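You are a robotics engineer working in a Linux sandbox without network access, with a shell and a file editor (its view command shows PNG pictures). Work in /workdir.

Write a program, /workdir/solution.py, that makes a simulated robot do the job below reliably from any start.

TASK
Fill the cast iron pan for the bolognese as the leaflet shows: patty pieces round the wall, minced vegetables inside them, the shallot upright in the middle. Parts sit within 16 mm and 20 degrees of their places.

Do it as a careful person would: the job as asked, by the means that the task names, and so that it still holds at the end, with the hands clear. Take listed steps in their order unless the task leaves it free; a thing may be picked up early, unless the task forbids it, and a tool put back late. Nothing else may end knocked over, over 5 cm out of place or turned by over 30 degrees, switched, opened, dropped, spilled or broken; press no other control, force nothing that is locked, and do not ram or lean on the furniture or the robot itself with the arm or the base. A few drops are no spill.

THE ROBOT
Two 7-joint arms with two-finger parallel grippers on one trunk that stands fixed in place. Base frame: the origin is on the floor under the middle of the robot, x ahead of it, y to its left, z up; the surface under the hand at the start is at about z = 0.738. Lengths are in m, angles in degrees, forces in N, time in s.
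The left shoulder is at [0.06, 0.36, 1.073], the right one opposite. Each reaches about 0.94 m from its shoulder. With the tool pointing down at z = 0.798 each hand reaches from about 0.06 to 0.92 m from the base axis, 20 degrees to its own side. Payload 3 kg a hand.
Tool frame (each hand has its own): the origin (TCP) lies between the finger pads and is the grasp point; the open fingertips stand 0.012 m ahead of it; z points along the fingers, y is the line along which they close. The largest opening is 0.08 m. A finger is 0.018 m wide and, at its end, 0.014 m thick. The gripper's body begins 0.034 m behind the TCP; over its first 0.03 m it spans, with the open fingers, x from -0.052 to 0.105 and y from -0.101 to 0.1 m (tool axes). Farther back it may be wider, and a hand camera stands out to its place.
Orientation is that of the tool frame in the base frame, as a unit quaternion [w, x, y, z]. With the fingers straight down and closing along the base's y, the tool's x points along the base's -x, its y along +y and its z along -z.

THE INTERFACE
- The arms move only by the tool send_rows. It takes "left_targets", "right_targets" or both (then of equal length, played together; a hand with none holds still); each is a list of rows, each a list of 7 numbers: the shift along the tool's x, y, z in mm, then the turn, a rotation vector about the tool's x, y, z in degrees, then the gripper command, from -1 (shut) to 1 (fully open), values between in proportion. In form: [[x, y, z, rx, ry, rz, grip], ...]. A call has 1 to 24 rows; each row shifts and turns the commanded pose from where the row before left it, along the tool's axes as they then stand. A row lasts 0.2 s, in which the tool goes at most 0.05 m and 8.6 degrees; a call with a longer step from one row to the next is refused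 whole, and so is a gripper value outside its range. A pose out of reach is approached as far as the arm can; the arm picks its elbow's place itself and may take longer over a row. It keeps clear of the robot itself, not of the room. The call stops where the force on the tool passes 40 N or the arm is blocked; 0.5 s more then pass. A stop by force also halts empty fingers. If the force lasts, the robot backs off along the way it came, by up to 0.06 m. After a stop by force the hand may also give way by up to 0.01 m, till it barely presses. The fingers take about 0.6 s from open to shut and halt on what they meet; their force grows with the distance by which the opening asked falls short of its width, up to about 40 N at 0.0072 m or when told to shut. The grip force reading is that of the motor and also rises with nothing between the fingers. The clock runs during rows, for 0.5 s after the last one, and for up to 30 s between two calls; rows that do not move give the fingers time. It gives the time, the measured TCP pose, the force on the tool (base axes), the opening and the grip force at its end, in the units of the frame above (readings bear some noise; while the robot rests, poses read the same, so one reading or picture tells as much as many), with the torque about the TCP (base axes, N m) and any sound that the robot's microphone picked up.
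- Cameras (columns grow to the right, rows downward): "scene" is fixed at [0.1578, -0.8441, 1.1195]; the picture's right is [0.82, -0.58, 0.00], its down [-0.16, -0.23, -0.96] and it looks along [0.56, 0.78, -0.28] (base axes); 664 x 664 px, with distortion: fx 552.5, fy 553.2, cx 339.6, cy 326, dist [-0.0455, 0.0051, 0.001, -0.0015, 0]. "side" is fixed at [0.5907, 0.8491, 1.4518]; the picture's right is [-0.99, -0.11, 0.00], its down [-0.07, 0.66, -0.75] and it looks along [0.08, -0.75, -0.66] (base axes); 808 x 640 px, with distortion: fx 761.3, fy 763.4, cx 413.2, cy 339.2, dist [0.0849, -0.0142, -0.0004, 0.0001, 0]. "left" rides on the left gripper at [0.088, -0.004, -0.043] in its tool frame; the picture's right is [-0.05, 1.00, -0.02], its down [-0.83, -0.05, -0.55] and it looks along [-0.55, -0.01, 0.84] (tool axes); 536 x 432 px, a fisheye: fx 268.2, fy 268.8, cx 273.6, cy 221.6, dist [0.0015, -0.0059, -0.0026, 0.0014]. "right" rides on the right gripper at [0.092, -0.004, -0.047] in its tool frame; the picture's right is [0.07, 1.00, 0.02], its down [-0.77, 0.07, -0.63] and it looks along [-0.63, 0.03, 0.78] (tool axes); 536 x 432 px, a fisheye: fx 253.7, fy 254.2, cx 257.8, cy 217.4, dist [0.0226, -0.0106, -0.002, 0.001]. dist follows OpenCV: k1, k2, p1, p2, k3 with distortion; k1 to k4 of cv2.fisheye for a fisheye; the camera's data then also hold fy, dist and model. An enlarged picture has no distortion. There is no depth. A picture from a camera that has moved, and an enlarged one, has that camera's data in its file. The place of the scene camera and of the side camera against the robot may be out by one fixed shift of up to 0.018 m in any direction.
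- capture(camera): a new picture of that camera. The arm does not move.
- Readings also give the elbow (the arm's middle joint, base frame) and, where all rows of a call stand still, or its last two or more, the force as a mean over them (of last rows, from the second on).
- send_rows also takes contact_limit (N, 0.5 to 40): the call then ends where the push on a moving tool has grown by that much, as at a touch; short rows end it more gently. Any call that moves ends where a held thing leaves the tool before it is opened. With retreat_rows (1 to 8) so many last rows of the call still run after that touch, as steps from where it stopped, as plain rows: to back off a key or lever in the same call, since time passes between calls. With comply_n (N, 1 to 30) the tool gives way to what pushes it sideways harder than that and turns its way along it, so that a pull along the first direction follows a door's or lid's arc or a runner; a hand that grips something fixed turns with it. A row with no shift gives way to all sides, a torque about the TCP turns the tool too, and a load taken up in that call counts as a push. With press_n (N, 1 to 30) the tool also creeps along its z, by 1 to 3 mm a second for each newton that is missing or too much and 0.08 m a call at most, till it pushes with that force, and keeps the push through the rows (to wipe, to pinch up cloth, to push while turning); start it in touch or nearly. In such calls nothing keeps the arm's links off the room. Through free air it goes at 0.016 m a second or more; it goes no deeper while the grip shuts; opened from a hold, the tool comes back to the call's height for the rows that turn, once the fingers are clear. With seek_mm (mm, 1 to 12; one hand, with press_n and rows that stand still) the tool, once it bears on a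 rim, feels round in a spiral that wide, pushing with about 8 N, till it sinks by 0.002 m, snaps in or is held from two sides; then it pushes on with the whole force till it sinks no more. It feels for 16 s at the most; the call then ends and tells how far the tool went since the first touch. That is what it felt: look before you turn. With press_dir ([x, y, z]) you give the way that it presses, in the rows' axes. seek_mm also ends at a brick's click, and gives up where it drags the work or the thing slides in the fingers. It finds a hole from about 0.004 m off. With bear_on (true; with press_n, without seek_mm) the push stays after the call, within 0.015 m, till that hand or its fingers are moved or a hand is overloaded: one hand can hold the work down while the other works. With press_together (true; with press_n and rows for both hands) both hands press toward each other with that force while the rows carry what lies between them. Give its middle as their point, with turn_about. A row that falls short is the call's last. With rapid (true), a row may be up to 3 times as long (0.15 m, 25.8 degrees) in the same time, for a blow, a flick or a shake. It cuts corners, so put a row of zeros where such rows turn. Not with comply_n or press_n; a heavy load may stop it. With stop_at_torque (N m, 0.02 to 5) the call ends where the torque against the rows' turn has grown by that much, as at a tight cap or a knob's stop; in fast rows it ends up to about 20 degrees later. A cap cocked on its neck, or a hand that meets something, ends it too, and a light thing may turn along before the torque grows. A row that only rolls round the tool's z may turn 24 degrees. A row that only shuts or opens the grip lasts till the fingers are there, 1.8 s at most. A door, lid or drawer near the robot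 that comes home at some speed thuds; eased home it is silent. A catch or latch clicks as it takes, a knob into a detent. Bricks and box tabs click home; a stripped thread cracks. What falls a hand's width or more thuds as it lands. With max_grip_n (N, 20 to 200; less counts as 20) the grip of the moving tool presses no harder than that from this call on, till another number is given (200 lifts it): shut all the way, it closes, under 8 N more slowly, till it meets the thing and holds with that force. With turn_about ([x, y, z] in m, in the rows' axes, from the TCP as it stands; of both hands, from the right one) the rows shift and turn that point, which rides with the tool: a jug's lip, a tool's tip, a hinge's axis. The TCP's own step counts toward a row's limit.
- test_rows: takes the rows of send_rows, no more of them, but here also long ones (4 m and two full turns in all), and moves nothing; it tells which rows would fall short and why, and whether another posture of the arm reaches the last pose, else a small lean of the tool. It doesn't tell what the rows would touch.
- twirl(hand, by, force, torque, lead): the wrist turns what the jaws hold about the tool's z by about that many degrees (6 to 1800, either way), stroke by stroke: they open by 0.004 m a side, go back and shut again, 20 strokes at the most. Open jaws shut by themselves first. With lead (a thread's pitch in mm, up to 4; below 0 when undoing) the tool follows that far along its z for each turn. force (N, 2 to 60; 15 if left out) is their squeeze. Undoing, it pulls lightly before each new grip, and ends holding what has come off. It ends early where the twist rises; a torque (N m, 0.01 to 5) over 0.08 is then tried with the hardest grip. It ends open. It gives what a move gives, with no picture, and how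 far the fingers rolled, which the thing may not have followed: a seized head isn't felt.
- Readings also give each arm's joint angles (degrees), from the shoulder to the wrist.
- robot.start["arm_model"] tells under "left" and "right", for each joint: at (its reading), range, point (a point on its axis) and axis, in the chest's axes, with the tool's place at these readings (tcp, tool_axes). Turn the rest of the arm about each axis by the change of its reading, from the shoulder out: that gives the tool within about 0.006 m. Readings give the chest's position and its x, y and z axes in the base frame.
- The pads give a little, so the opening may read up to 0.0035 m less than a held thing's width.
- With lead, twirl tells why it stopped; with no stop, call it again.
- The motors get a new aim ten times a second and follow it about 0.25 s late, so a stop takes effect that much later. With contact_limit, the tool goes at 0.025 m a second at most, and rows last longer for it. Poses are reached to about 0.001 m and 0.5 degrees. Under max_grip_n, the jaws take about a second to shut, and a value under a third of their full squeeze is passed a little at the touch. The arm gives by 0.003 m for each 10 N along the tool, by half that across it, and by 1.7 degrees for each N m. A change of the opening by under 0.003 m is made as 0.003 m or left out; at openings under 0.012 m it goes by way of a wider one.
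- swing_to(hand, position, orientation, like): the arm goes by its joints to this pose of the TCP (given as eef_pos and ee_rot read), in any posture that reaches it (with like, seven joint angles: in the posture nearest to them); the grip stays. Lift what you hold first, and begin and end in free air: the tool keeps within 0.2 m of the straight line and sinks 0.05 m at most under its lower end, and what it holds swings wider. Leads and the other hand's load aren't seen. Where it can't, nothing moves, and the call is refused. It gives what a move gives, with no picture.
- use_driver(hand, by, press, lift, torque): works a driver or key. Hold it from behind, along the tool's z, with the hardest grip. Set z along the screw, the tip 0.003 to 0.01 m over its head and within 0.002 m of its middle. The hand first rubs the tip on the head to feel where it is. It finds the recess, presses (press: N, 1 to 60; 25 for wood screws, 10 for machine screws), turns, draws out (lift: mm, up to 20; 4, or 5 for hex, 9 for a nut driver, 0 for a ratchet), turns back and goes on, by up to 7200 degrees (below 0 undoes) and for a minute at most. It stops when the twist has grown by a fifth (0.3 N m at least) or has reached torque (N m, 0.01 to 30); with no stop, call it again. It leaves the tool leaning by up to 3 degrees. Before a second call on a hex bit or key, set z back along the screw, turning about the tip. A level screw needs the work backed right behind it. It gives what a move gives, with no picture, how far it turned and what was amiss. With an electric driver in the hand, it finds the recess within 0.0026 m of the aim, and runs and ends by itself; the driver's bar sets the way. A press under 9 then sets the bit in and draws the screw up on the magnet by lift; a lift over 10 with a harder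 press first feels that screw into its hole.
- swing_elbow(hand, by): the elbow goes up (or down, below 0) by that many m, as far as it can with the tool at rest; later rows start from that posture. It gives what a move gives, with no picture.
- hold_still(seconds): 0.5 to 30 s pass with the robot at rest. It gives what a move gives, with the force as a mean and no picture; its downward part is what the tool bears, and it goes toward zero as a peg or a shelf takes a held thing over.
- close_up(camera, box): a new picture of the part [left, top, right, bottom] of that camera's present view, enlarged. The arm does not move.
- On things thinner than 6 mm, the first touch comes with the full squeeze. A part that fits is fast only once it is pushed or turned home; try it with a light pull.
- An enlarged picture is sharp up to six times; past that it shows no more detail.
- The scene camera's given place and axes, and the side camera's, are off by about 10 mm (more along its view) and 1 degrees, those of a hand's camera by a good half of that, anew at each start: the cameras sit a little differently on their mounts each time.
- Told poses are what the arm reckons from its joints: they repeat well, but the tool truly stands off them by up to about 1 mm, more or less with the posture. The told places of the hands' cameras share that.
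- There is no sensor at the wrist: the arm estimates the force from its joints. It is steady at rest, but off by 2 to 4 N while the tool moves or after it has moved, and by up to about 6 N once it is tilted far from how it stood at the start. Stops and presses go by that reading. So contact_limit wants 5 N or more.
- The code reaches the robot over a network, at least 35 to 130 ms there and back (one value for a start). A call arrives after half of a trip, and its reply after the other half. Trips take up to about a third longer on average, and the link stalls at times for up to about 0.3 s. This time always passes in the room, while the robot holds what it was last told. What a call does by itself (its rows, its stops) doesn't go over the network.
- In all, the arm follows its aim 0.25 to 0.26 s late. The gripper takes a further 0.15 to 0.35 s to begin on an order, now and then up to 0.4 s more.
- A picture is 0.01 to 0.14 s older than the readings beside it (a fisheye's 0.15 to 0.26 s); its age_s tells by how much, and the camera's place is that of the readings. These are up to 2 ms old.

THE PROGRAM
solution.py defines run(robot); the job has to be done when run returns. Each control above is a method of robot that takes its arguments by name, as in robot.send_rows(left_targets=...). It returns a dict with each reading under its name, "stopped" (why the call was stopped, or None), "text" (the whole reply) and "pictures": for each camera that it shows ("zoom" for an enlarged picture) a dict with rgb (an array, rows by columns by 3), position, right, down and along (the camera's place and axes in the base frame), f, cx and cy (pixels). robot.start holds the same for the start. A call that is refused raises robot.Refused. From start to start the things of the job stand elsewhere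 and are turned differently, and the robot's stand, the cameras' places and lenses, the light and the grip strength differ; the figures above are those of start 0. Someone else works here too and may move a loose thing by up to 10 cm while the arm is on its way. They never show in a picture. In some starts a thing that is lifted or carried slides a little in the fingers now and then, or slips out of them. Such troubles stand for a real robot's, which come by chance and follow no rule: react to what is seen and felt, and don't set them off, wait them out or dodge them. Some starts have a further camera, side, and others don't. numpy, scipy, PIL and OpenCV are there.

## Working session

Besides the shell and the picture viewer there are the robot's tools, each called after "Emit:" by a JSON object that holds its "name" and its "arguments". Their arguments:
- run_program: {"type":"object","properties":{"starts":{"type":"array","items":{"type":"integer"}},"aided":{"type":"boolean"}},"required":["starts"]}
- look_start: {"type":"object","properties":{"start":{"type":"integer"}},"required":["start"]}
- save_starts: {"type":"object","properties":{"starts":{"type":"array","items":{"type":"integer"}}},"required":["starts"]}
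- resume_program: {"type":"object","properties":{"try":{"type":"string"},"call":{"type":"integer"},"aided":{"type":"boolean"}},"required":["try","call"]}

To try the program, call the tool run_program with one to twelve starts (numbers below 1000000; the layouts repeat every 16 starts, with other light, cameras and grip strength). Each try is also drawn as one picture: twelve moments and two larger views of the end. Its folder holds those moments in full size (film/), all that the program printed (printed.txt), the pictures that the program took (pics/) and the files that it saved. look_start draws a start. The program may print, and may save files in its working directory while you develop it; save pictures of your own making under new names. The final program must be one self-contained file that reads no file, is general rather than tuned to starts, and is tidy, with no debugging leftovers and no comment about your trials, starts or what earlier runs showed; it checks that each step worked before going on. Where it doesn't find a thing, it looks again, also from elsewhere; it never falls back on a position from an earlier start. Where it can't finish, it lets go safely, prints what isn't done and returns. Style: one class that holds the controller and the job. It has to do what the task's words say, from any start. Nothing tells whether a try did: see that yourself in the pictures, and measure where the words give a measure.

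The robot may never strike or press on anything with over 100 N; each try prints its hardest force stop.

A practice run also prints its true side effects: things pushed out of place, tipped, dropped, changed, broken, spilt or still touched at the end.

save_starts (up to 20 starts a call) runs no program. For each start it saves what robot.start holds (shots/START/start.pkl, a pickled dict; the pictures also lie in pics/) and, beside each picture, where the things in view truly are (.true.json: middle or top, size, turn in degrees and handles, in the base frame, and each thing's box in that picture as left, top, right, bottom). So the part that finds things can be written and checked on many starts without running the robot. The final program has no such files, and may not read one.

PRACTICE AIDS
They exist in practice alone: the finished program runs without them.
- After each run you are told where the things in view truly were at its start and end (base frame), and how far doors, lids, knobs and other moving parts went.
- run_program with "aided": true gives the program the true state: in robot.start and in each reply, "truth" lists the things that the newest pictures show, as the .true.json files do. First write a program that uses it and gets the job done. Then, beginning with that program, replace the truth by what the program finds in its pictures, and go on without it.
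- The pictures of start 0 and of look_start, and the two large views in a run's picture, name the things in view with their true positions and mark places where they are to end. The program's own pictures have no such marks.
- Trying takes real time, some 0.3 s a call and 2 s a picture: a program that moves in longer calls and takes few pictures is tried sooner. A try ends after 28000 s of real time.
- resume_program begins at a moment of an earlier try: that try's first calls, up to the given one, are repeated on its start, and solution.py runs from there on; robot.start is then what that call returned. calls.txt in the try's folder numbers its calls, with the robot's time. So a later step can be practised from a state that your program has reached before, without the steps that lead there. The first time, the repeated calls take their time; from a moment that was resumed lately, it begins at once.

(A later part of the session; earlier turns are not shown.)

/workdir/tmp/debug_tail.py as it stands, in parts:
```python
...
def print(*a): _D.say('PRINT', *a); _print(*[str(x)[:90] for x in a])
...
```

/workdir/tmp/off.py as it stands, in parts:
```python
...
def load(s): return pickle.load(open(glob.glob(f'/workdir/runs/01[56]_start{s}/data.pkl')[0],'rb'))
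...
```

```bash
cd /workdir; cat parts/e_room.py
```

```text
    # ---------------------------------------------------------------- clearances

    @staticmethod
    def hand_points(hand, position, rotation, opening):
        """Points along the edges of the hand and the wrist, for each of these poses."""
        finger = np.vstack([box_edges(*box, 0.007) for box in FINGER]) + (0, opening / 2, 0)
        local = np.vstack([finger, finger * (1, -1, 1), *(box_edges(*box, 0.018) for box in PALM)])
        points = position[:, None] + local @ rotation.inv().as_matrix()
        along = rotation.apply(UP)
        flange = position - 0.207 * along
        axle = unit(np.cross(along, flange - SHOULDER[hand]))
        frame = np.stack([np.cross(axle, along), axle, along], 1)
        wrist = flange[:, None] + box_edges(*WRIST, 0.1) @ frame
        return np.hstack([points, wrist]).astype(np.float32)

    def off_room(self, points):
        """Distance from the leaflet, the wall and sill behind it, and what flanks the work."""
        card = self.leaflet
        offset = points - card.foot
        left, back, up = (offset @ axis for axis in (card.axes[0], unit(card.axes[1] * FLAT), UP))
        stand = outside(abs(left) - card.half, offset @ card.axes[2],
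                        up - 1.5 * card.half * card.axes[1, 2])
        sill = outside(0.09 - back, 0.27 - up)
        flanks = outside(np.minimum(left + 0.6, 0.75 - left), -0.22 - back)
        return np.min([stand, sill, flanks, 0.175 - back], 0)

    def off_pan(self, points):
        """Distance from the pan's flaring wall and from its handles."""
        pan = self.pan
        along, across = (abs((points - pan.middle) @ heading(pan.angle + turn)) for turn in (0, 90))
        out, above = apart(points, pan.middle), points[..., 2] - self.rim_level(pan.radius)
        wall = outside(0.97 * pan.radius + 0.17 * np.minimum(above, 0) - out,
                       out - pan.radius - 0.003, above)
        handles = outside(abs(along - 1.13 * pan.radius) - 0.13 * pan.radius,
                          across - 0.28 * pan.radius, above)
        return np.minimum(wall, handles)

    def off_board(self, points):
        """Distance from the board last seen."""
        room = points[..., 2] - self.table - BOARD_TOP
        low = room < 0.005
        beyond = (points[low, :2] @ self.board[:, :2].T + self.board[:, 2]).max(-1)
        room[low] = outside(beyond - 0.002, room[low])
        return room

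    def off_food(self, points, pieces):
        room = np.ones(points.shape[:-1])
        for piece in pieces:
            surface = self.surface(piece)
            beside = apart(points, piece.middle) - apart(surface, piece.middle).max()
            room = np.minimum(room, outside(beside, points[..., 2] - surface[:, 2].max()))
        return room

    def fixed(self, points):
        """Which of these points belong to the pan or the room."""
        return np.minimum(self.off_pan(points), self.off_room(points)) < 0.005

    def sight_room(self, spot, eye):
        """How closely the pan or the room comes to the lines of sight to a spot."""
        line = np.linspace(spot, eye, 30)[1:]
        return np.minimum(self.off_pan(line), self.off_room(line)).min(0)

    # ---------------------------------------------------------------- planning

    def strain(self, hand, position, rotation):
        """Cost of these poses for the arm."""
        span, bend, roll = self.posture(hand, position, rotation)
        twist = self.to_polar(hand, position, rotation)[:, 5]
        return (penalty(span, 0.69, 0.7175) + penalty(bend, 32, 18)
                + penalty(np.maximum(abs(roll), abs(twist)), 150, 163))

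    def jitter(self, count):
        """Random costs, so that what is tried after a setback differs from what failed."""
        return self.chance.uniform(0, min(self.setbacks, 4), count)

    def viewpoint(self, hand, spot, distance, baseline, twist):
        """The two hand poses of a stereo pair that looks down on a spot, near this twist."""
        yaw, lean, off_axis = (grid.ravel() for grid in np.meshgrid(
            np.arange(0, 360, 15), np.arange(-12, 37, 8), (30, 40, 50)))
        rotation = attitude(yaw, lean)
        eye = spot - distance * attitude(yaw, lean - off_axis).apply(UP)
        position = eye - rotation.apply(self.camera[hand].eye)
        cost = (((off_axis - lean) / 20) ** 2 + (off_axis > 45) + self.jitter(len(yaw))
                + abs(self.to_polar(hand, position, rotation)[:, 5] - twist) / 60)
        sidestep = rotation.apply([0, baseline / 2, 0])
        for step in (-sidestep, sidestep):
            points = self.hand_points(hand, position + step, rotation, 0.08)
            room = np.minimum(self.off_room(points), self.off_pan(points))
            room = np.minimum(room, points[..., 2] - self.table - 0.055).min(1)
            cost += (self.strain(hand, position + step, rotation) + penalty(room, 0.025, 0.012)
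                     + 400 * np.maximum(0.02 - self.sight_room(spot, eye + step), 0))
        best = cost.argmin()
        if np.isinf(cost[best]):
            raise Setback(f"the {hand} hand has no view of a spot")
        return [(position[best] + side * sidestep[best], rotation[best]) for side in (-1, 1)]

    def holds(self, hand, piece, grid, opening, others, floor):
        """The poses and costs of the hand at a piece, for a grid of yaws and grasps."""
        yaw, lean, rise, short, _ = grid.T
        upright, frame = attitude(yaw, lean), Rotation.from_rotvec(tilting(piece.axis))
        rotation = frame * upright
        position = piece.middle + frame.apply(rise[:, None] * UP
                                              - short[:, None] * upright.apply(UP) * FLAT)
        cost = np.maximum(self.strain(hand, position, rotation),
                          self.strain(hand, position * FLAT + (self.table + CRUISE) * UP, rotation))
        close = [other for other in others if apart(other.middle, piece.middle) < 0.14]
        usable = np.flatnonzero(np.isfinite(cost))
        points = self.hand_points(hand, position[usable], rotation[usable], opening)
        for distance, easy, limit in ((lambda p: p[..., 2] - floor, 0.003, 0.001),
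                                      (self.off_pan, 0.007, 0.002),
                                      (self.off_room, 0.016, 0.004),
                                      (lambda p: self.off_food(p, close), 0.007, -0.001)):
            cost[usable] += penalty(distance(points).min(1), easy, limit)
            clear = np.isfinite(cost[usable])
            usable, points = usable[clear], points[clear]
        if self.board is not None and floor < self.table + BOARD_TOP - 0.002:
            cost[usable] += np.clip(5000 * (0.003 - self.off_board(points).min(1)), 0, 30)
        return Record(position=position, rotation=rotation, cost=cost + self.jitter(len(cost)),
                      twist=self.to_polar(hand, position, rotation)[:, 5], opening=opening)

    def width(self, kind):
        """Opening at which the jaws squeeze a piece a little."""
        return 1.96 * self.size(kind)[0] - 0.0012

    def pick_options(self, hand, piece, grid):
        """Holds square to a piece, tipped toward the arm for reach, or less slanted than it is."""
        others = [other for other in self.pieces if other is not piece]
        floor = np.clip(self.surface(piece)[:, 2].min(),
                        self.table + PAN_BOTTOM * self.in_pan(piece), self.table + BOARD_TOP)
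        inward = heading(bearing(SHOULDER[hand] - piece.middle))
        steady, slant = piece.kind != "shallot", tilt(piece.axis)
        axes = [(piece.axis, 0), (unit(piece.axis + (0.2 if steady else 0.12) * inward), 6)]
        axes += [(Rotation.from_rotvec(tilting(piece.axis) * (1 - less / slant)).apply(UP), less / 6)
                 for less in (12, 24) if steady and less < slant + 5]
        for (axis, cost), (slack, more) in product(axes, ((4, 0), (2, 7))):
            holds = self.holds(hand, Record(middle=piece.middle, axis=axis), grid,
                               self.width(piece.kind) + slack * JAW_STEP, others, floor)
            closing = holds.rotation.apply([0, 1, 0])
            holds.cost += (cost + more + 6 * abs(closing @ UP) + 8 * abs(closing @ piece.axis)
                           + abs(holds.twist - self.twist(hand)) / 200)
            yield holds

    def place_options(self, hand, place, grid, others):
        """Holds that let a piece go on this place or just over it."""
        if self.off_food(self.surface(place), others).min() > 0.002:
            for drop, cost in ((0.001, 0), (0.005, 3)):
                holds = self.holds(hand, Record(middle=place.middle + drop * UP, axis=UP), grid,
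                                   self.width(place.kind) + 2 * JAW_STEP, others,
                                   self.surface(place)[:, 2].min())
                holds.cost += cost
                yield holds

    def plan_move(self, hand, piece, place, grid, picks):
        """The best pair of holds with the same grasp, so that the piece arrives upright."""
        best = Record(cost=np.inf)
        others = [other for other in self.pieces if other is not piece]
        index = np.arange(len(grid)).reshape(-1, len(GRASPS))
        i, k = (rows.ravel() for rows in np.broadcast_arrays(index[:, None], index[None]))
        for put in self.place_options(hand, place, grid, others):
            for pick in picks:
                cost = (pick.cost[i] + put.cost[k] + grid[i, 4]
                        + abs(pick.twist[i] - put.twist[k]) / 150)
                n = cost.argmin()
                if cost[n] < best.cost:
                    best = Record(cost=cost[n], hand=hand, piece=piece, place=place,
                                  pick=(pick.position[i[n]], pick.rotation[i[n]]),
                                  put=(put.position[k[n]], put.rotation[k[n]]),
                                  opening=pick.opening)
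        return best

    def standing(self, kind, spot, level):
        return Record(kind=kind, axis=UP,
                      middle=spot * FLAT + (self.table + level + self.size(kind)[1]) * UP)

    def by_pan(self, back, left):
        """A spot on the table, so far behind the pan's middle and to its left."""
        across = self.leaflet.axes[0]
        return self.pan.middle + back * np.cross(across, UP) + left * across

    @staticmethod
    def nearest_hand(spot):
        return "left" if spot[1] > 0 else "right"

    def progress(self):
        """The open places of each step, and the pieces that are not on a place."""
        pan, steps, loose = self.pan, [], list(self.pieces)
        for step in STEPS:
            steps.append([])
            for kind, out, angle in step:
                spot = pan.middle + out * pan.radius * heading(pan.angle + angle)
                there = [piece for piece in loose if piece.kind == kind
                         and apart(piece.middle, spot) < 0.009 and tilt(piece.axis) < 17
                         and self.surface(piece)[:, 2].min() < self.table + 0.011]
                if there:
                    loose.remove(there[0])
                else:
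                    steps[-1].append(self.standing(kind, spot, PAN_BOTTOM))
        return [places for places in steps if places], loose

    @staticmethod
    def wanted(steps, loose):
        return [piece for piece in loose if any(piece.kind == place.kind for place in steps[0])]

    def candidates(self, steps, loose):
        """Moves that serve the first open step, each with a handicap.

        Besides the direct ones there are moves to the free table before the pan: they hand a
        piece over to the other arm, stand it up or get it out of another piece's way.
        """
        places = sum(steps, [])
        stretch = np.array([[apart(place.middle, SHOULDER[self.nearest_hand(piece.middle)]) ** 6
                             + 100 * (piece.kind != place.kind) for piece in loose]
                            for place in places])
        shared_out = {places[i]: self.nearest_hand(loose[k].middle)
                      for i, k in zip(*linear_sum_assignment(stretch))}
        wanted = self.wanted(steps, loose)
        spots = [self.by_pan(-self.pan.radius - 0.07, left) for left in (0, 0.075, -0.075)]
        for piece in loose:
            handicap = 2.5 * (piece not in self.fresh) + 2 * (not self.in_pan(piece))
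            handicap += 2 * max(0, piece.doubt - 2)
            hand = self.nearest_hand(piece.middle)
            for place in steps[0]:
                for arm in SIDE:
                    if piece.kind == place.kind and apart(piece.middle, SHOULDER[arm]) < 0.91:
                        crossing = 4 * (arm != shared_out.get(place)) + 2 * (arm != hand)
                        yield handicap + crossing, arm, piece, place
            aside = tilt(piece.axis) < 14 and apart(np.array(spots), piece.middle).min() < 0.03
            in_way = any(apart(piece.middle, other.middle) < 0.07 for other in wanted + steps[0])
            if in_way and not aside:
                for spot in spots:
                    yield (handicap + (12 if piece in wanted else 18), hand, piece,
                           self.standing(piece.kind, spot, 0))

    def next_move(self, steps, loose):
        """The cheapest move; if it is a hard one, the angles between the grid's are tried too."""
        best = Record(cost=np.inf)
        moves = sorted(self.candidates(steps, loose), key=lambda move: move[0])
        for first_yaw, more_lean in ((0, 0), (5, 3), (5, 0), (0, 3)):
            grid = np.array([(yaw, lean + more_lean, *rest)
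                             for yaw in range(first_yaw, 360, 10) for lean, *rest in GRASPS])
            picks = {}
            for handicap, hand, piece, place in moves:
                if best.cost < handicap + 6:
                    break
                if (hand, piece) not in picks:
                    picks[hand, piece] = list(self.pick_options(hand, piece, grid))
                plan = self.plan_move(hand, piece, place, grid, picks[hand, piece])
                plan.cost += handicap
                best = min(best, plan, key=lambda option: option.cost)
            if best.cost < 20:
                break
        return best
```

```bash
cd /workdir; for s in 225 227 241; do echo == $s; n=$(grep -n 'PRINT' runs/019_start$s/log.txt | head -1 | cut -d: -f1); sed -n "$((n-12)),$((n+6))p" runs/019_start$s/log.txt | cut -c1-170; grep ELBOW runs/019_start$s/log.txt | cut -c1-120; done; cat tmp/t26.py
```

```text
== 225
[569] CREEP [ 0.1 -0.1 34.1] [ 0.5 -0.3 -0.1] 0.2 [-1.8, 0.4, 1.1]
[578] PINCH 41.0 49.7:0.1 46.5:0.1 43.7:0.0 40.9:2.3 40.9:1.9m True
[588] CREEP [-0.4 -0.2 28.3] [-0.2 -0.4  0. ] 0.3 [-0.3, 1.1, -1.0]
[593] CARRY 40.9:2.3 40.9:2.2
[600] LOOK d41 F 0.5s pa(0.712,-0.283 z5.3 t3 D1.2) pa(0.602,-0.102 z5.0 t4 D1.3) pa(0.753,-0.235 z4.3 t6 D1.3) pa(0.553,-0.219 z5.1 t5 D1.3) pa(0.725,-0.112 z4.2 t4 D1.4
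[609] LOOK d42 N 0.1s pa(0.524,-0.612 z9.5 t4 D1.4)
[609] TAKE right patty [ 0.524 -0.612  0.768] t0 -> [ 0.76  -0.168  0.763] cost 8.3 slack 12 lean 6/6 rise 9.5/14.5
[618] CREEP [-0. -1. 34.] [0.5 0.7 0.5] 0.3 [-0.5, -1.1, 1.6]
[626] PINCH 41.0 50.0:0.0 46.9:0.1 44.1:0.2 41.6:2.2 41.6:2.2m True
[638] CREEP [-0.1 -0.5 28.6] [-0.4  0.3 -0.4] 0.1 [0.1, -0.4, -0.1]
[643] CARRY 41.6:2.1 41.6:2.7
[650] LOOK d45 F 0.6s pa(0.671,-0.085 z5.5 t2 D1.1) pa(0.754,-0.235 z5.5 t2 D1.3) pa(0.602,-0.102 z5.6 t2 D1.3) pa(0.555,-0.218 z5.3 t3 D1.3) pa(0.649,-0.300 z4.9 t5 D1.3
[656] PRINT Trying again: the right hand did not get there: out of reach
[658] PRINT Trying again: the right hand did not get there: out of reach
[661] PRINT Trying again: the right hand did not get there: out of reach
[664] PRINT Trying again: the right hand did not get there: out of reach
[666] PRINT Trying again: the right hand did not get there: out of reach
[669] PRINT Trying again: the right hand did not get there: out of reach
== 227
[444] STOP left stopped in row 1 (left hand): the held thing left the tool; the commanded pose is now the measured one [0.6645, 0.0899, 0.7627] [-1.7, 0.3, 2.2]
[449] PINCH 38.1 46.8:0.1 43.6:0.1 40.8:0.1 38.4:3.8 38.4:3.3m True
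[459] CREEP [ 0.5  0.3 28.4] [-0.2 -0.3 -0.7] 0.3 [-1.5, -1.0, 0.9]
[464] CARRY 38.4:3.0 38.4:3.9
[472] LOOK d32 F 0.4s pa(0.658,-0.089 z6.2 t4 D1.1) pa(0.839,-0.147 z6.3 t7 D1.1) pa(0.771,-0.241 z6.0 t6 D1.1) pa(0.659,-0.205 z6.1 t4 D1.1) pa(0.706,-0.052 z6.5 t5 D1.2
[482] LOOK d33 N 0.1s pa(0.556,0.126 z11.4 t3 D1.1)
[482] TAKE left patty [0.556 0.126 0.753] t0 -> [ 0.639 -0.148  0.748] cost 7.7 slack 12 lean 6/6 rise 9.5/14.5
[491] CREEP [ 0.5  0.1 34.1] [-0.3 -0.3 -0.6] 0.3 [-1.8, -1.3, 0.5]
[499] PINCH 38.1 46.4:0.2 43.6:0.1 40.8:0.0 38.4:2.0 38.4:2.2m True
[512] CREEP [ 0.6 -0.5 28.4] [-1.5 -0.3  0.4] 0.2 [0.9, -0.6, 1.5]
[516] CARRY 38.4:2.2 38.4:2.2
[523] LOOK d36 F 0.5s pa(0.657,-0.088 z5.6 t4 D1.1) pa(0.640,-0.150 z5.2 t5 D1.2) pa(0.706,-0.052 z5.6 t4 D1.2) pa(0.771,-0.241 z5.4 t2 D1.2) pa(0.839,-0.147 z5.4 t12 D1.
[539] PRINT Trying again: the right hand did not get there: out of reach
[542] PRINT Trying again: the right hand did not get there: out of reach
[546] PRINT Trying again: the right hand did not get there: out of reach
[549] PRINT Trying again: the right hand did not get there: out of reach
[552] PRINT Trying again: the right hand did not get there: out of reach
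[559] LOOK d37 N 1.0s pa(0.523,0.263 z7.3 t2 D1.5)
[559] TAKE right patty [0.523 0.263 0.753] t0 -> [ 0.819 -0.204  0.748] cost 8.0 slack 12 lean 0/0 rise 9.5/10.5
[214] ELBOW left [0.3489, 0.238, 1.1639] [0.3039, 0.19, 1.2071] None
== 241
[534] CREEP [ 0.8 -0.4 34.5] [-0.5  0.5  0.5] 0.2 [1.1, -0.4, -0.9]
[543] PINCH 41.0 49.6:0.1 46.7:0.0 43.8:0.0 41.5:2.8 41.5:3.1m True
[553] CREEP [ 0.1 -0.1 28.5] [0.2 0.3 0.3] 0.3 [1.8, -0.4, -3.2]
[558] CARRY 41.5:3.2 41.5:3.1
[565] LOOK d40 F 1.1s pa(0.558,-0.219 z4.0 t4 D1.2) pa(0.556,-0.158 z3.8 t3 D1.5) pa(0.599,-0.103 z3.5 t3 D1.5) pa(0.713,-0.287 z3.7 t4 D1.5) pa(0.666,-0.083 z3.5 t1 D1.5
[574] LOOK d41 N 0.2s pa(0.640,-0.443 z10.0 t2 D1.1)
[574] TAKE right patty [ 0.64  -0.443  0.768] t0 -> [ 0.76  -0.169  0.763] cost 7.4 slack 12 lean 0/0 rise 9.5/14.5
[582] CREEP [ 0.3  0.1 34.6] [-0.1 -0.6 -0.3] 0.2 [1.3, -0.8, -1.4]
[590] PINCH 41.0 49.9:0.1 47.0:0.1 44.1:0.1 41.5:2.3 41.5:2.4m True
[602] CREEP [-0.3  0.3 28.1] [ 0.5 -0.6  0.3] 0.4 [1.5, -1.1, -1.8]
[607] CARRY 41.5:2.2 41.5:2.3
[613] LOOK d44 F 0.6s pa(0.722,-0.115 z4.0 t4 D1.3) pa(0.665,-0.084 z3.9 t7 D1.4) pa(0.712,-0.288 z3.3 t3 D1.5) pa(0.558,-0.220 z3.7 t4 D1.5) pa(0.648,-0.302 z3.9 t7 D1.5
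[620] PRINT Trying again: the right hand did not get there: out of reach
[622] PRINT Trying again: the right hand did not get there: out of reach
[625] PRINT Trying again: the right hand did not get there: out of reach
[627] PRINT Trying again: the right hand did not get there: out of reach
[630] PRINT Trying again: the right hand did not get there: out of reach
[632] PRINT Trying again: the right hand did not get there: out of reach
[635] PRINT Trying again: the right hand did not get there: out of reach
[658] ELBOW right [0.2048, -0.45, 1.3509] [0.174, -0.3831, 1.378] None
import pickle,glob,numpy as np,sys
np.set_printoptions(precision=2,suppress=True,linewidth=200)
for d in sorted(glob.glob(f'/workdir/runs/{sys.argv[1]}')):
    S=[pickle.load(open(f,'rb'))['state'] for f in sorted(glob.glob(d+'/d*.pkl'))]
    out=d[-3:]
    for h in('left','right'):
        E=np.array([s[h+'_elbow'] for s in S]); out+=f' {h} y {E[:,1].min():.2f}..{E[:,1].max():.2f} zmin {E[:,2].min():.2f} |'
    print(out)
    if d.endswith(sys.argv[2]):
        for s in S[8::3]: print('  ',int(s['time']),np.array(s['left_eef_pos']),np.array(s['left_elbow']),np.array(s['left_joint angles']).round().astype(int))
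```

```bash
cd /workdir; cat > tmp/t40.py <<'E'
import pickle,glob,numpy as np,sys
np.set_printoptions(precision=3,suppress=True,linewidth=200)
d,t0,t1=sys.argv[1],float(sys.argv[2]),float(sys.argv[3])
for f in sorted(glob.glob(f'/workdir/runs/{d}/d*.pkl')):
    s=pickle.load(open(f,'rb'))['state']
    if t0<=s['time']<=t1:
        print(int(s['time']),*[f"{h[0]} {np.array(s[h+'_eef_pos'])} el{np.array(s[h+'_elbow']).round(2)} {np.array(s[h+'_joint angles']).round().astype(int)}" for h in('right','left')])
E
python3 tmp/t40.py 019_start225 590 700; echo; python3 tmp/t40.py 019_start227 510 600; echo; python3 tmp/t40.py 019_start241 600 700; grep -n '' runs/019_start225/calls.txt | tail -42 | head -14 | cut -c1-250; python3 -c "
import pickle;s=pickle.load(open('shots/0/start.pkl','rb'))
for h in('left','right'):
  m=s['arm_model'][h]; print(h,m if h=='right' else [j['range'] for j in m['joints']] if 'joints' in m else m.keys())"
```

```text
599 r [ 0.604 -0.19   0.959] el[ 0.21 -0.31  1.36] [  7  13  19 122 -51  56 -60] l [0.461 0.228 1.   ] el[0.1  0.49 1.37] [-104   29  123  146  -30   55 -141]
609 r [ 0.502 -0.548  0.846] el[ 0.21 -0.41  1.36] [-16  14  -2 138 -49  37 -50] l [0.461 0.228 1.   ] el[0.1  0.49 1.37] [-104   29  123  146  -30   55 -141]
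614 r [ 0.524 -0.613  0.812] el[ 0.22 -0.49  1.33] [ -45   25   15  128   -6   33 -145] l [0.461 0.228 1.   ] el[0.1  0.49 1.37] [-104   29  123  146  -30   55 -141]
633 r [ 0.761 -0.168  0.855] el[ 0.33 -0.29  1.25] [15 43  0 89 -1 42  6] l [0.461 0.229 1.   ] el[0.1  0.49 1.37] [-104   29  123  146  -30   55 -141]
649 r [ 0.668 -0.144  0.973] el[ 0.3  -0.28  1.28] [17 35  3 79  0 85  5] l [0.461 0.229 1.001] el[0.1  0.49 1.37] [-104   29  123  146  -30   55 -141]
676 r [0.558 0.093 0.848] el[ 0.37 -0.27  1.14] [  4  71  64  71 -51  90  34] l [0.461 0.228 1.001] el[0.1  0.49 1.37] [-104   29  123  146  -30   55 -141]

523 r [ 0.461 -0.567  1.001] el[ 0.08 -0.36  1.4 ] [-32 -11   5 142   1  49 -84] l [ 0.688 -0.191  0.95 ] el[0.3  0.17 1.19] [  32   55   20   61  -46   52 -114]
558 r [0.471 0.271 0.843] el[ 0.13 -0.07  1.21] [  84   53  -29   86  -11   36 -100] l [0.46  0.272 1.001] el[0.03 0.33 1.4 ] [  -6  -20   19  150    8   49 -145]
575 r [0.474 0.274 0.843] el[ 0.13 -0.07  1.2 ] [ 84  54 -30  85 -11  36 -99] l [0.461 0.273 1.   ] el[0.03 0.33 1.4 ] [  -6  -20   18  150    8   49 -145]

613 r [ 0.674 -0.239  0.973] el[ 0.23 -0.39  1.35] [ -26   18   39  118  -17   36 -172] l [0.46  0.227 1.001] el[0.01 0.23 1.37] [ -41  -30   58  146   31   55 -173]
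656 r [ 0.566 -0.195  0.956] el[ 0.2  -0.45  1.35] [-61  27  87 137 -84  54 -67] l [0.461 0.227 1.001] el[0.01 0.23 1.37] [ -41  -30   58  146   31   55 -173]
383:383 614.7 s close_up
384:384 617.5 s send_rows
385:385 618.9 s send_rows
386:386 620.2 s send_rows
387:387 621.6 s send_rows
388:388 623.0 s send_rows
389:389 624.1 s hold_still
390:390 625.2 s hold_still
391:391 626.3 s hold_still
392:392 628.2 s send_rows
393:393 629.8 s send_rows
394:394 633.7 s send_rows
395:395 633.8 s capture
396:396 635.7 s send_rows
left dict_keys(['at', 'range', 'point', 'axis', 'slides', 'tcp', 'tool_axes'])
right {'at': [17.99, 21.71, 4.31, 95.81, -1.79, 62.54, 22.79], 'range': [[-164.0, 164.0], [-99.0, 99.0], [-164.0, 164.0], [6.0, 174.0], [-164.0, 164.0], [-33.0, 179.0], [-209.0, 119.0]], 'point': [[0.06, -0.36, 0.0], [0.06, -0.36, 0.0], [0.1712, -0.3239, 0.2936], [0.2419, -0.2944, 0.2632], [0.5921, -0.1499, 0.1593], [0.5921, -0.1499, 0.1593], [0.6732, -0.1158, 0.0524]], 'axis': [[0.0, 0.0, 1.0], [-0.3089, 0.9511, 0.0], [0.3518, 0.1142, 0.9291], [-0.3743, 0.9269, 0.0278], [0.818, 0.3442, -0.4609], [-0.3878, 0.9218, 0.0001], [0.0002, 0.0002, -1.0]], 'slides': [False, False, False, False, False, False, False], 'tcp': [0.6732, -0.1157, -0.0476], 'tool_axes': [[-1.0, -0.0005, -0.0002], [-0.0005, 1.0, 0.0002], [0.0002, 0.0002, -1.0]]}
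```

```bash
cd /workdir; grep -n 'STOP' runs/018_start211/log.txt | grep -v 'held thing\|changed by as much' | cut -c1-330; python3 tmp/t26.py '018*' 211 | cut -c1-150 | head -50
```

```text
140:[1084] STOP left stopped in row 2 (left hand): the arm was blocked; the commanded pose is now the measured one [0.419, 0.5126, 0.9952] [-1.6, 2.3, -0.1]
142:[1085] STOP left stopped in row 2 (left hand): the arm was blocked (forearm on something outside); the commanded pose is now the measured one [0.422, 0.5128, 0.9941] [-1.0, 0.3, -1.1]
144:[1087] STOP left stopped in row 2 (left hand): the arm was blocked; the commanded pose is now the measured one [0.4238, 0.5137, 0.9932] [-1.7, 0.1, -2.5]
153:[1141] STOP left stopped in row 18 (left hand): the arm was blocked (forearm on something outside); the commanded pose is now the measured one [0.4922, 0.3781, 0.9857] [-1.8, 0.4, 0.1]
156:[1142] STOP left stopped in row 2 (left hand): the arm was blocked; the commanded pose is now the measured one [0.4833, 0.3987, 0.9886] [-1.8, -0.1, -3.0]
208 left y 0.23..0.54 zmin 1.05 | right y -0.52..-0.14 zmin 1.15 |
209 left y 0.05..0.36 zmin 1.11 | right y -0.51..-0.14 zmin 1.15 |
210 left y 0.07..0.32 zmin 1.09 | right y -0.49..-0.25 zmin 1.21 |
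211 left y 0.17..0.60 zmin 1.08 | right y -0.52..-0.15 zmin 1.09 |
   171 [0.67 0.21 0.83] [0.32 0.39 1.26] [-20  43  44 108 -73  58 -54]
   210 [ 0.7  -0.17  0.96] [0.35 0.24 1.17] [   9   66   59   62  -64   60 -146]
   248 [0.41 0.51 1.  ] [-0.06  0.59  1.27] [-135   58  115  151  -53   73 -129]
   275 [0.41 0.51 1.  ] [-0.06  0.59  1.27] [-135   58  115  151  -53   73 -129]
   318 [0.41 0.51 1.  ] [-0.06  0.59  1.27] [-135   58  115  150  -53   73 -129]
   357 [0.41 0.51 1.  ] [-0.06  0.59  1.27] [-135   58  115  151  -54   73 -129]
   393 [0.41 0.51 1.  ] [-0.06  0.59  1.27] [-135   58  115  150  -54   73 -129]
   430 [0.67 0.09 0.8 ] [0.36 0.38 1.2 ] [-16  56  46  96 -50  51  -8]
   477 [0.61 0.09 0.83] [0.35 0.31 1.22] [ -1  52  41  87 -43  84  -7]
   514 [ 0.69 -0.19  0.95] [0.33 0.21 1.17] [  16   64   53   61  -74   64 -108]
   557 [0.41 0.52 1.  ] [-0.06  0.58  1.28] [-135   57  115  150  -53   72  -99]
   588 [0.41 0.52 1.  ] [-0.06  0.59  1.28] [-135   57  115  150  -53   72  -98]
   631 [0.41 0.52 1.  ] [-0.06  0.59  1.27] [-135   57  115  150  -53   72  -98]
   672 [0.41 0.52 1.  ] [-0.06  0.59  1.28] [-135   57  115  150  -53   72  -98]
   712 [0.41 0.52 1.  ] [-0.06  0.59  1.28] [-135   57  115  150  -53   72  -98]
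   751 [0.41 0.52 1.  ] [-0.06  0.59  1.27] [-135   57  115  150  -53   72  -98]
   791 [0.41 0.52 1.  ] [-0.06  0.59  1.27] [-135   57  115  150  -53   72  -98]
   822 [0.41 0.51 1.  ] [-0.06  0.59  1.27] [-135   57  115  150  -53   73  -98]
   872 [0.77 0.15 0.83] [0.37 0.39 1.17] [-17  64  54  84 -86  67 -73]
   915 [ 0.69 -0.19  0.95] [0.34 0.22 1.16] [  14   68   61   60  -83   69 -107]
   946 [ 0.77 -0.11  0.84] [0.37 0.26 1.08] [   4   83   65   54  -81   53 -151]
   976 [0.72 0.27 0.79] [0.34 0.47 1.19] [-34  59  51  96 -63  56 -66]
   1038 [0.41 0.51 1.  ] [-0.06  0.6   1.26] [-133   61  114  150  -55   76  -54]
   1075 [0.41 0.51 1.  ] [-0.06  0.6   1.26] [-133   61  114  150  -55   76  -54]
   1118 [ 0.74 -0.15  0.84] [0.37 0.25 1.09] [   7   81   63   59  -96   56 -117]
212 left y 0.08..0.33 zmin 1.10 | right y -0.45..-0.20 zmin 1.12 |
214 left y 0.14..0.64 zmin 1.04 | right y -0.51..-0.24 zmin 1.16 |
216 left y 0.22..0.64 zmin 1.05 | right y -0.47..-0.20 zmin 1.13 |
217 left y 0.08..0.57 zmin 1.08 | right y -0.46..-0.20 zmin 1.10 |
218 left y 0.21..0.65 zmin 1.03 | right y -0.41..-0.23 zmin 1.19 |
219 left y 0.17..0.62 zmin 1.08 | right y -0.51..-0.05 zmin 1.08 |
220 left y 0.06..0.30 zmin 1.09 | right y -0.50..-0.18 zmin 1.12 |
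222 left y 0.17..0.58 zmin 1.12 | right y -0.51..-0.17 zmin 1.11 |
```

```bash
cd /workdir; grep -n -A7 'TAKE.*carrot' runs/019_start224/log.txt | cut -c1-260; grep -n 'PRINT\|SOUND' runs/019_start224/log.txt | cut -c1-200
```

```text
94:[718] TAKE right carrot [ 0.683 -0.233  0.759] t0 -> [ 0.708 -0.048  0.754] cost 2.0 slack 12 lean 0/0 rise 6.0/7.0
95-[725] CREEP [ 0.6 -0.5 32.8] [-0.4  0.7  0.7] 0.3 [-4.0, 1.3, 1.3]
96-[744] STOP right stopped in row 1 (right hand): the held thing left the tool; the commanded pose is now the measured one [0.6827, -0.232, 0.7659] [-3.7, 1.3, 1.7]
97-[770] PINCH 29.8 38.8:0.1 35.8:0.1 32.8:0.0 30.0:0.7 30.0:0.9m 29.3:1.1 29.3:1.1m 29.6:1.9 29.2:0.5m 28.4:1.1 28.4:1.0m 27.6:0.9 27.6:0.9m 26.9:1.2 26.9:1.6m True
98-[780] CREEP [ 0.3 -0.5 27.8] [-0.1  0.   0.6] 0.3 [-3.1, -0.6, 2.1]
99-[784] CARRY 26.9:1.8 26.9:1.3
100-[791] LOOK d57 F 1.0s pa(0.768,0.085 z6.4 t2 D1.1) pa(0.709,-0.106 z5.7 t2 D1.3) pa(0.703,0.099 z6.3 t3 D1.4) pa(0.610,-0.036 z5.5 t4 D1.4) pa(0.606,0.028 z5.3 t4 D1.4) pa(0.643,0.081 z5.6 t7 D1.4) pa(0.809,-0.031 z6.2 t2 D1.5) ca(0.708,-0.049 z4.8 t12 D1.
101-[802] LOOK d58 N 0.1s on(0.606,-0.419 z10.2 t2 D1.1)
--
134:[1067] TAKE left carrot [0.923 0.417 0.755] t34 -> [0.707 0.046 0.754] cost 22.8 slack 12 lean 27/30 rise 9.4/10.5
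135-[1078] CREEP [-2.1  5.  33.3] [ 0.4  0.2 -0.5] 0.2 [-0.2, 0.5, 2.3]
136-[1088] STOP left stopped in row 1 (left hand): the held thing left the tool; the commanded pose is now the measured one [0.9235, 0.4187, 0.7637] [-0.1, 0.5, 1.9]
137-[1093] PINCH 29.8 38.6:0.0 35.6:0.1 32.8:1.2 32.8:1.1m 30.8:3.0 30.8:3.0m True
138-[1104] CREEP [-0.1 -0.3 27.8] [-0.4  0.5  0.1] 0.2 [1.5, 0.5, 2.0]
139-[1109] CARRY 30.8:2.7 30.8:3.1
140-[1116] LOOK d79 F 1.6s ca(0.707,0.044 z6.2 t24 D1.2) pa(0.702,0.100 z5.3 t7 D1.5) ce(0.664,0.022 z5.2 t3 D1.5) ca(0.708,-0.048 z6.1 t14 D1.5) pa(0.607,0.026 z6.0 t3 D1.5) pa(0.648,-0.088 z6.5 t6 D1.7) pa(0.642,0.081 z5.7 t6 D1.7) pa(0.709,-0.106 z6.7 t3 D1
141-[1126] LOOK d80 N 0.1s sh(0.846,0.224 z10.6 t4 D0.6)
17:[183] PRINT Trying again: the patty is no longer where it was seen
132:[1056] PRINT Trying again: no piece can be brought to an open place
148:[1170] PRINT The pan is filled.
```

```bash
cd /workdir; grep -h PINCH runs/019_start224/log.txt | cut -c1-200; echo; for f in runs/01[789]*/log.txt; do grep PINCH $f | awk -v f=$(echo $f | cut -c15-17) '{n=gsub(/m /,"m ")} n>=3{print f, $0}' | cut -c1-220; done; cat runs/01[789]*/log.txt | grep -c PINCH;  awk '$2>=724 && $2<=772' runs/019_start224/calls.txt | awk '{printf "%s:%s ", $2, substr($4,1,4)}'
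```

```text
[227] PINCH 40.2 49.0:0.0 46.0:0.1 43.0:0.1 40.7:2.8 40.7:3.1m True
[278] PINCH 40.2 49.7:0.0 46.7:0.0 43.7:0.0 41.0:2.0 41.0:1.7m True
[331] PINCH 40.2 49.0:0.2 46.0:0.2 43.0:0.0 40.7:3.4 40.7:3.1m True
[379] PINCH 40.2 49.7:0.1 46.7:0.0 43.7:0.0 41.4:2.9 41.4:2.7m True
[428] PINCH 40.2 49.0:0.1 46.0:0.1 43.0:0.1 40.8:3.9 40.8:3.7m True
[480] PINCH 40.2 49.0:0.1 46.0:0.0 43.0:0.2 40.9:3.3 40.9:4.1m True
[529] PINCH 40.2 49.0:0.1 45.8:0.1 43.0:0.0 40.4:2.0 40.4:2.3m True
[577] PINCH 40.2 49.0:0.0 46.0:0.1 43.0:0.1 40.6:2.2 40.6:2.1m True
[634] PINCH 40.2 48.8:0.1 45.8:0.1 42.8:0.1 40.8:3.8 40.8:4.0m True
[685] PINCH 40.2 48.8:0.1 45.8:0.0 42.8:0.1 40.8:3.9 40.8:4.1m True
[770] PINCH 29.8 38.8:0.1 35.8:0.1 32.8:0.0 30.0:0.7 30.0:0.9m 29.3:1.1 29.3:1.1m 29.6:1.9 29.2:0.5m 28.4:1.1 28.4:1.0m 27.6:0.9 27.6:0.9m 26.9:1.2 26.9:1.6m True
[818] PINCH 29.8 39.0:0.0 36.0:0.1 33.0:0.0 30.5:2.3 30.7:2.9m True
[870] PINCH 29.8 39.0:0.1 36.0:0.1 33.0:0.1 30.4:1.3 30.4:1.2m True
[933] PINCH 29.8 39.0:0.0 36.0:0.0 33.0:0.1 30.2:1.1 30.2:1.0m 29.6:1.5 29.6:1.3m True
[999] PINCH 29.8 38.9:0.1 35.9:0.0 33.1:0.8 30.6:3.0 30.6:2.5m True
[1093] PINCH 29.8 38.6:0.0 35.6:0.1 32.8:1.2 32.8:1.1m 30.8:3.0 30.8:3.0m True
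[1142] PINCH 34.2 43.0:0.2 39.8:0.1 37.0:0.0 34.7:3.0 34.7:3.6m True

214 [1298] PINCH 30.1 38.8:0.1 35.7:0.2 33.1:0.0 31.5:0.4 31.5:0.6m 30.8:1.0 30.8:0.8m 30.4:1.4 30.4:1.2m True
218 [210] PINCH 37.6 47.2:0.1 44.1:0.0 41.0:0.0 38.6:0.8 38.6:1.1m 38.2:1.3 38.2:1.2m 37.8:1.9 37.8:1.7m True
218 [314] PINCH 37.6 46.8:0.1 44.1:0.0 44.1:0.0 44.1:0.1 44.1:0.1m 38.2:1.3 38.2:1.2m 37.8:1.6 37.8:1.5m True
224 [770] PINCH 29.8 38.8:0.1 35.8:0.1 32.8:0.0 30.0:0.7 30.0:0.9m 29.3:1.1 29.3:1.1m 29.6:1.9 29.2:0.5m 28.4:1.1 28.4:1.0m 27.6:0.9 27.6:0.9m 26.9:1.2 26.9:1.6m True
230 [933] PINCH 30.2 39.3:0.1 36.4:0.0 33.3:0.0 30.8:0.8 30.8:0.8m 30.1:1.3 30.1:1.0m 29.8:1.0 29.8:1.2m True
231 [887] PINCH 26.5 35.9:0.0 32.9:0.2 29.9:0.1 27.2:1.1 27.1:0.9m 26.4:1.3 26.4:1.1m 25.7:1.3 25.7:1.1m 25.3:1.8 25.3:1.9m True
232 [998] PINCH 29.0 38.1:0.0 35.0:0.1 31.9:0.0 29.1:1.0 29.1:0.8m 28.6:1.4 28.6:1.0m 28.0:2.2 28.0:1.7m True
237 [789] PINCH 26.7 35.6:0.2 32.7:0.1 29.7:0.1 27.1:0.6 27.1:0.7m 26.7:1.8 26.7:1.1m 26.4:1.3 26.4:1.5m True
237 [925] PINCH 26.7 35.3:0.1 32.3:0.1 29.4:0.0 26.7:1.1 26.7:0.7m 26.1:0.7 26.1:0.9m 25.7:1.0 25.7:1.6m True
237 [997] PINCH 26.7 35.6:0.1 32.7:0.0 29.7:0.1 27.1:0.4 27.1:0.8m 26.7:1.3 26.7:1.1m 26.4:1.5 26.4:1.3m True
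239 [711] PINCH 27.1 36.6:0.1 33.6:0.1 30.6:0.1 27.8:1.3 27.8:0.7m 27.4:1.0 27.4:0.7m 26.8:1.5 26.8:1.1m 26.4:1.3 26.4:1.4m True
239 [833] PINCH 27.1 36.7:0.0 33.7:0.0 30.7:0.1 28.0:0.4 28.0:0.8m 27.7:1.3 27.7:1.1m 27.8:3.1 28.0:2.8m True
239 [903] PINCH 27.1 36.2:0.2 33.2:0.0 30.2:0.0 27.6:1.1 27.7:1.1m 27.2:1.2 27.2:1.0m 26.8:1.5 26.8:1.6m True
239 [972] PINCH 27.1 36.6:0.2 33.6:0.1 30.6:0.2 28.0:1.2 28.0:0.7m 27.5:0.6 27.5:1.0m 27.1:1.7 27.1:1.3m True
239 [1036] PINCH 27.1 36.6:0.1 33.6:0.1 30.6:0.0 27.8:0.1 27.8:0.5m 27.4:0.8 27.4:1.0m 26.9:1.1 26.9:1.4m True
388
724.9:send 726.3:send 727.6:send 728.9:send 730.2:send 731.3:hold 732.4:hold 733.5:hold 734.5:send 735.9:send 737.2:send 738.3:hold 739.4:hold 740.5:hold 741.5:send 742.7:send 743.9:send 745.5:hold 746.6:hold 747.7:hold 748.8:hold 750.0:send 751.3:send 752.6:send 753.7:hold 754.8:hold 755.9:hold 756.9:send 758.2:send 759.5:send 760.6:hold 761.8:hold 762.9:hold 764.1:send 765.4:send 766.7:send 767.8:hold 768.9:hold 770.0:hold 771.9:send 
```

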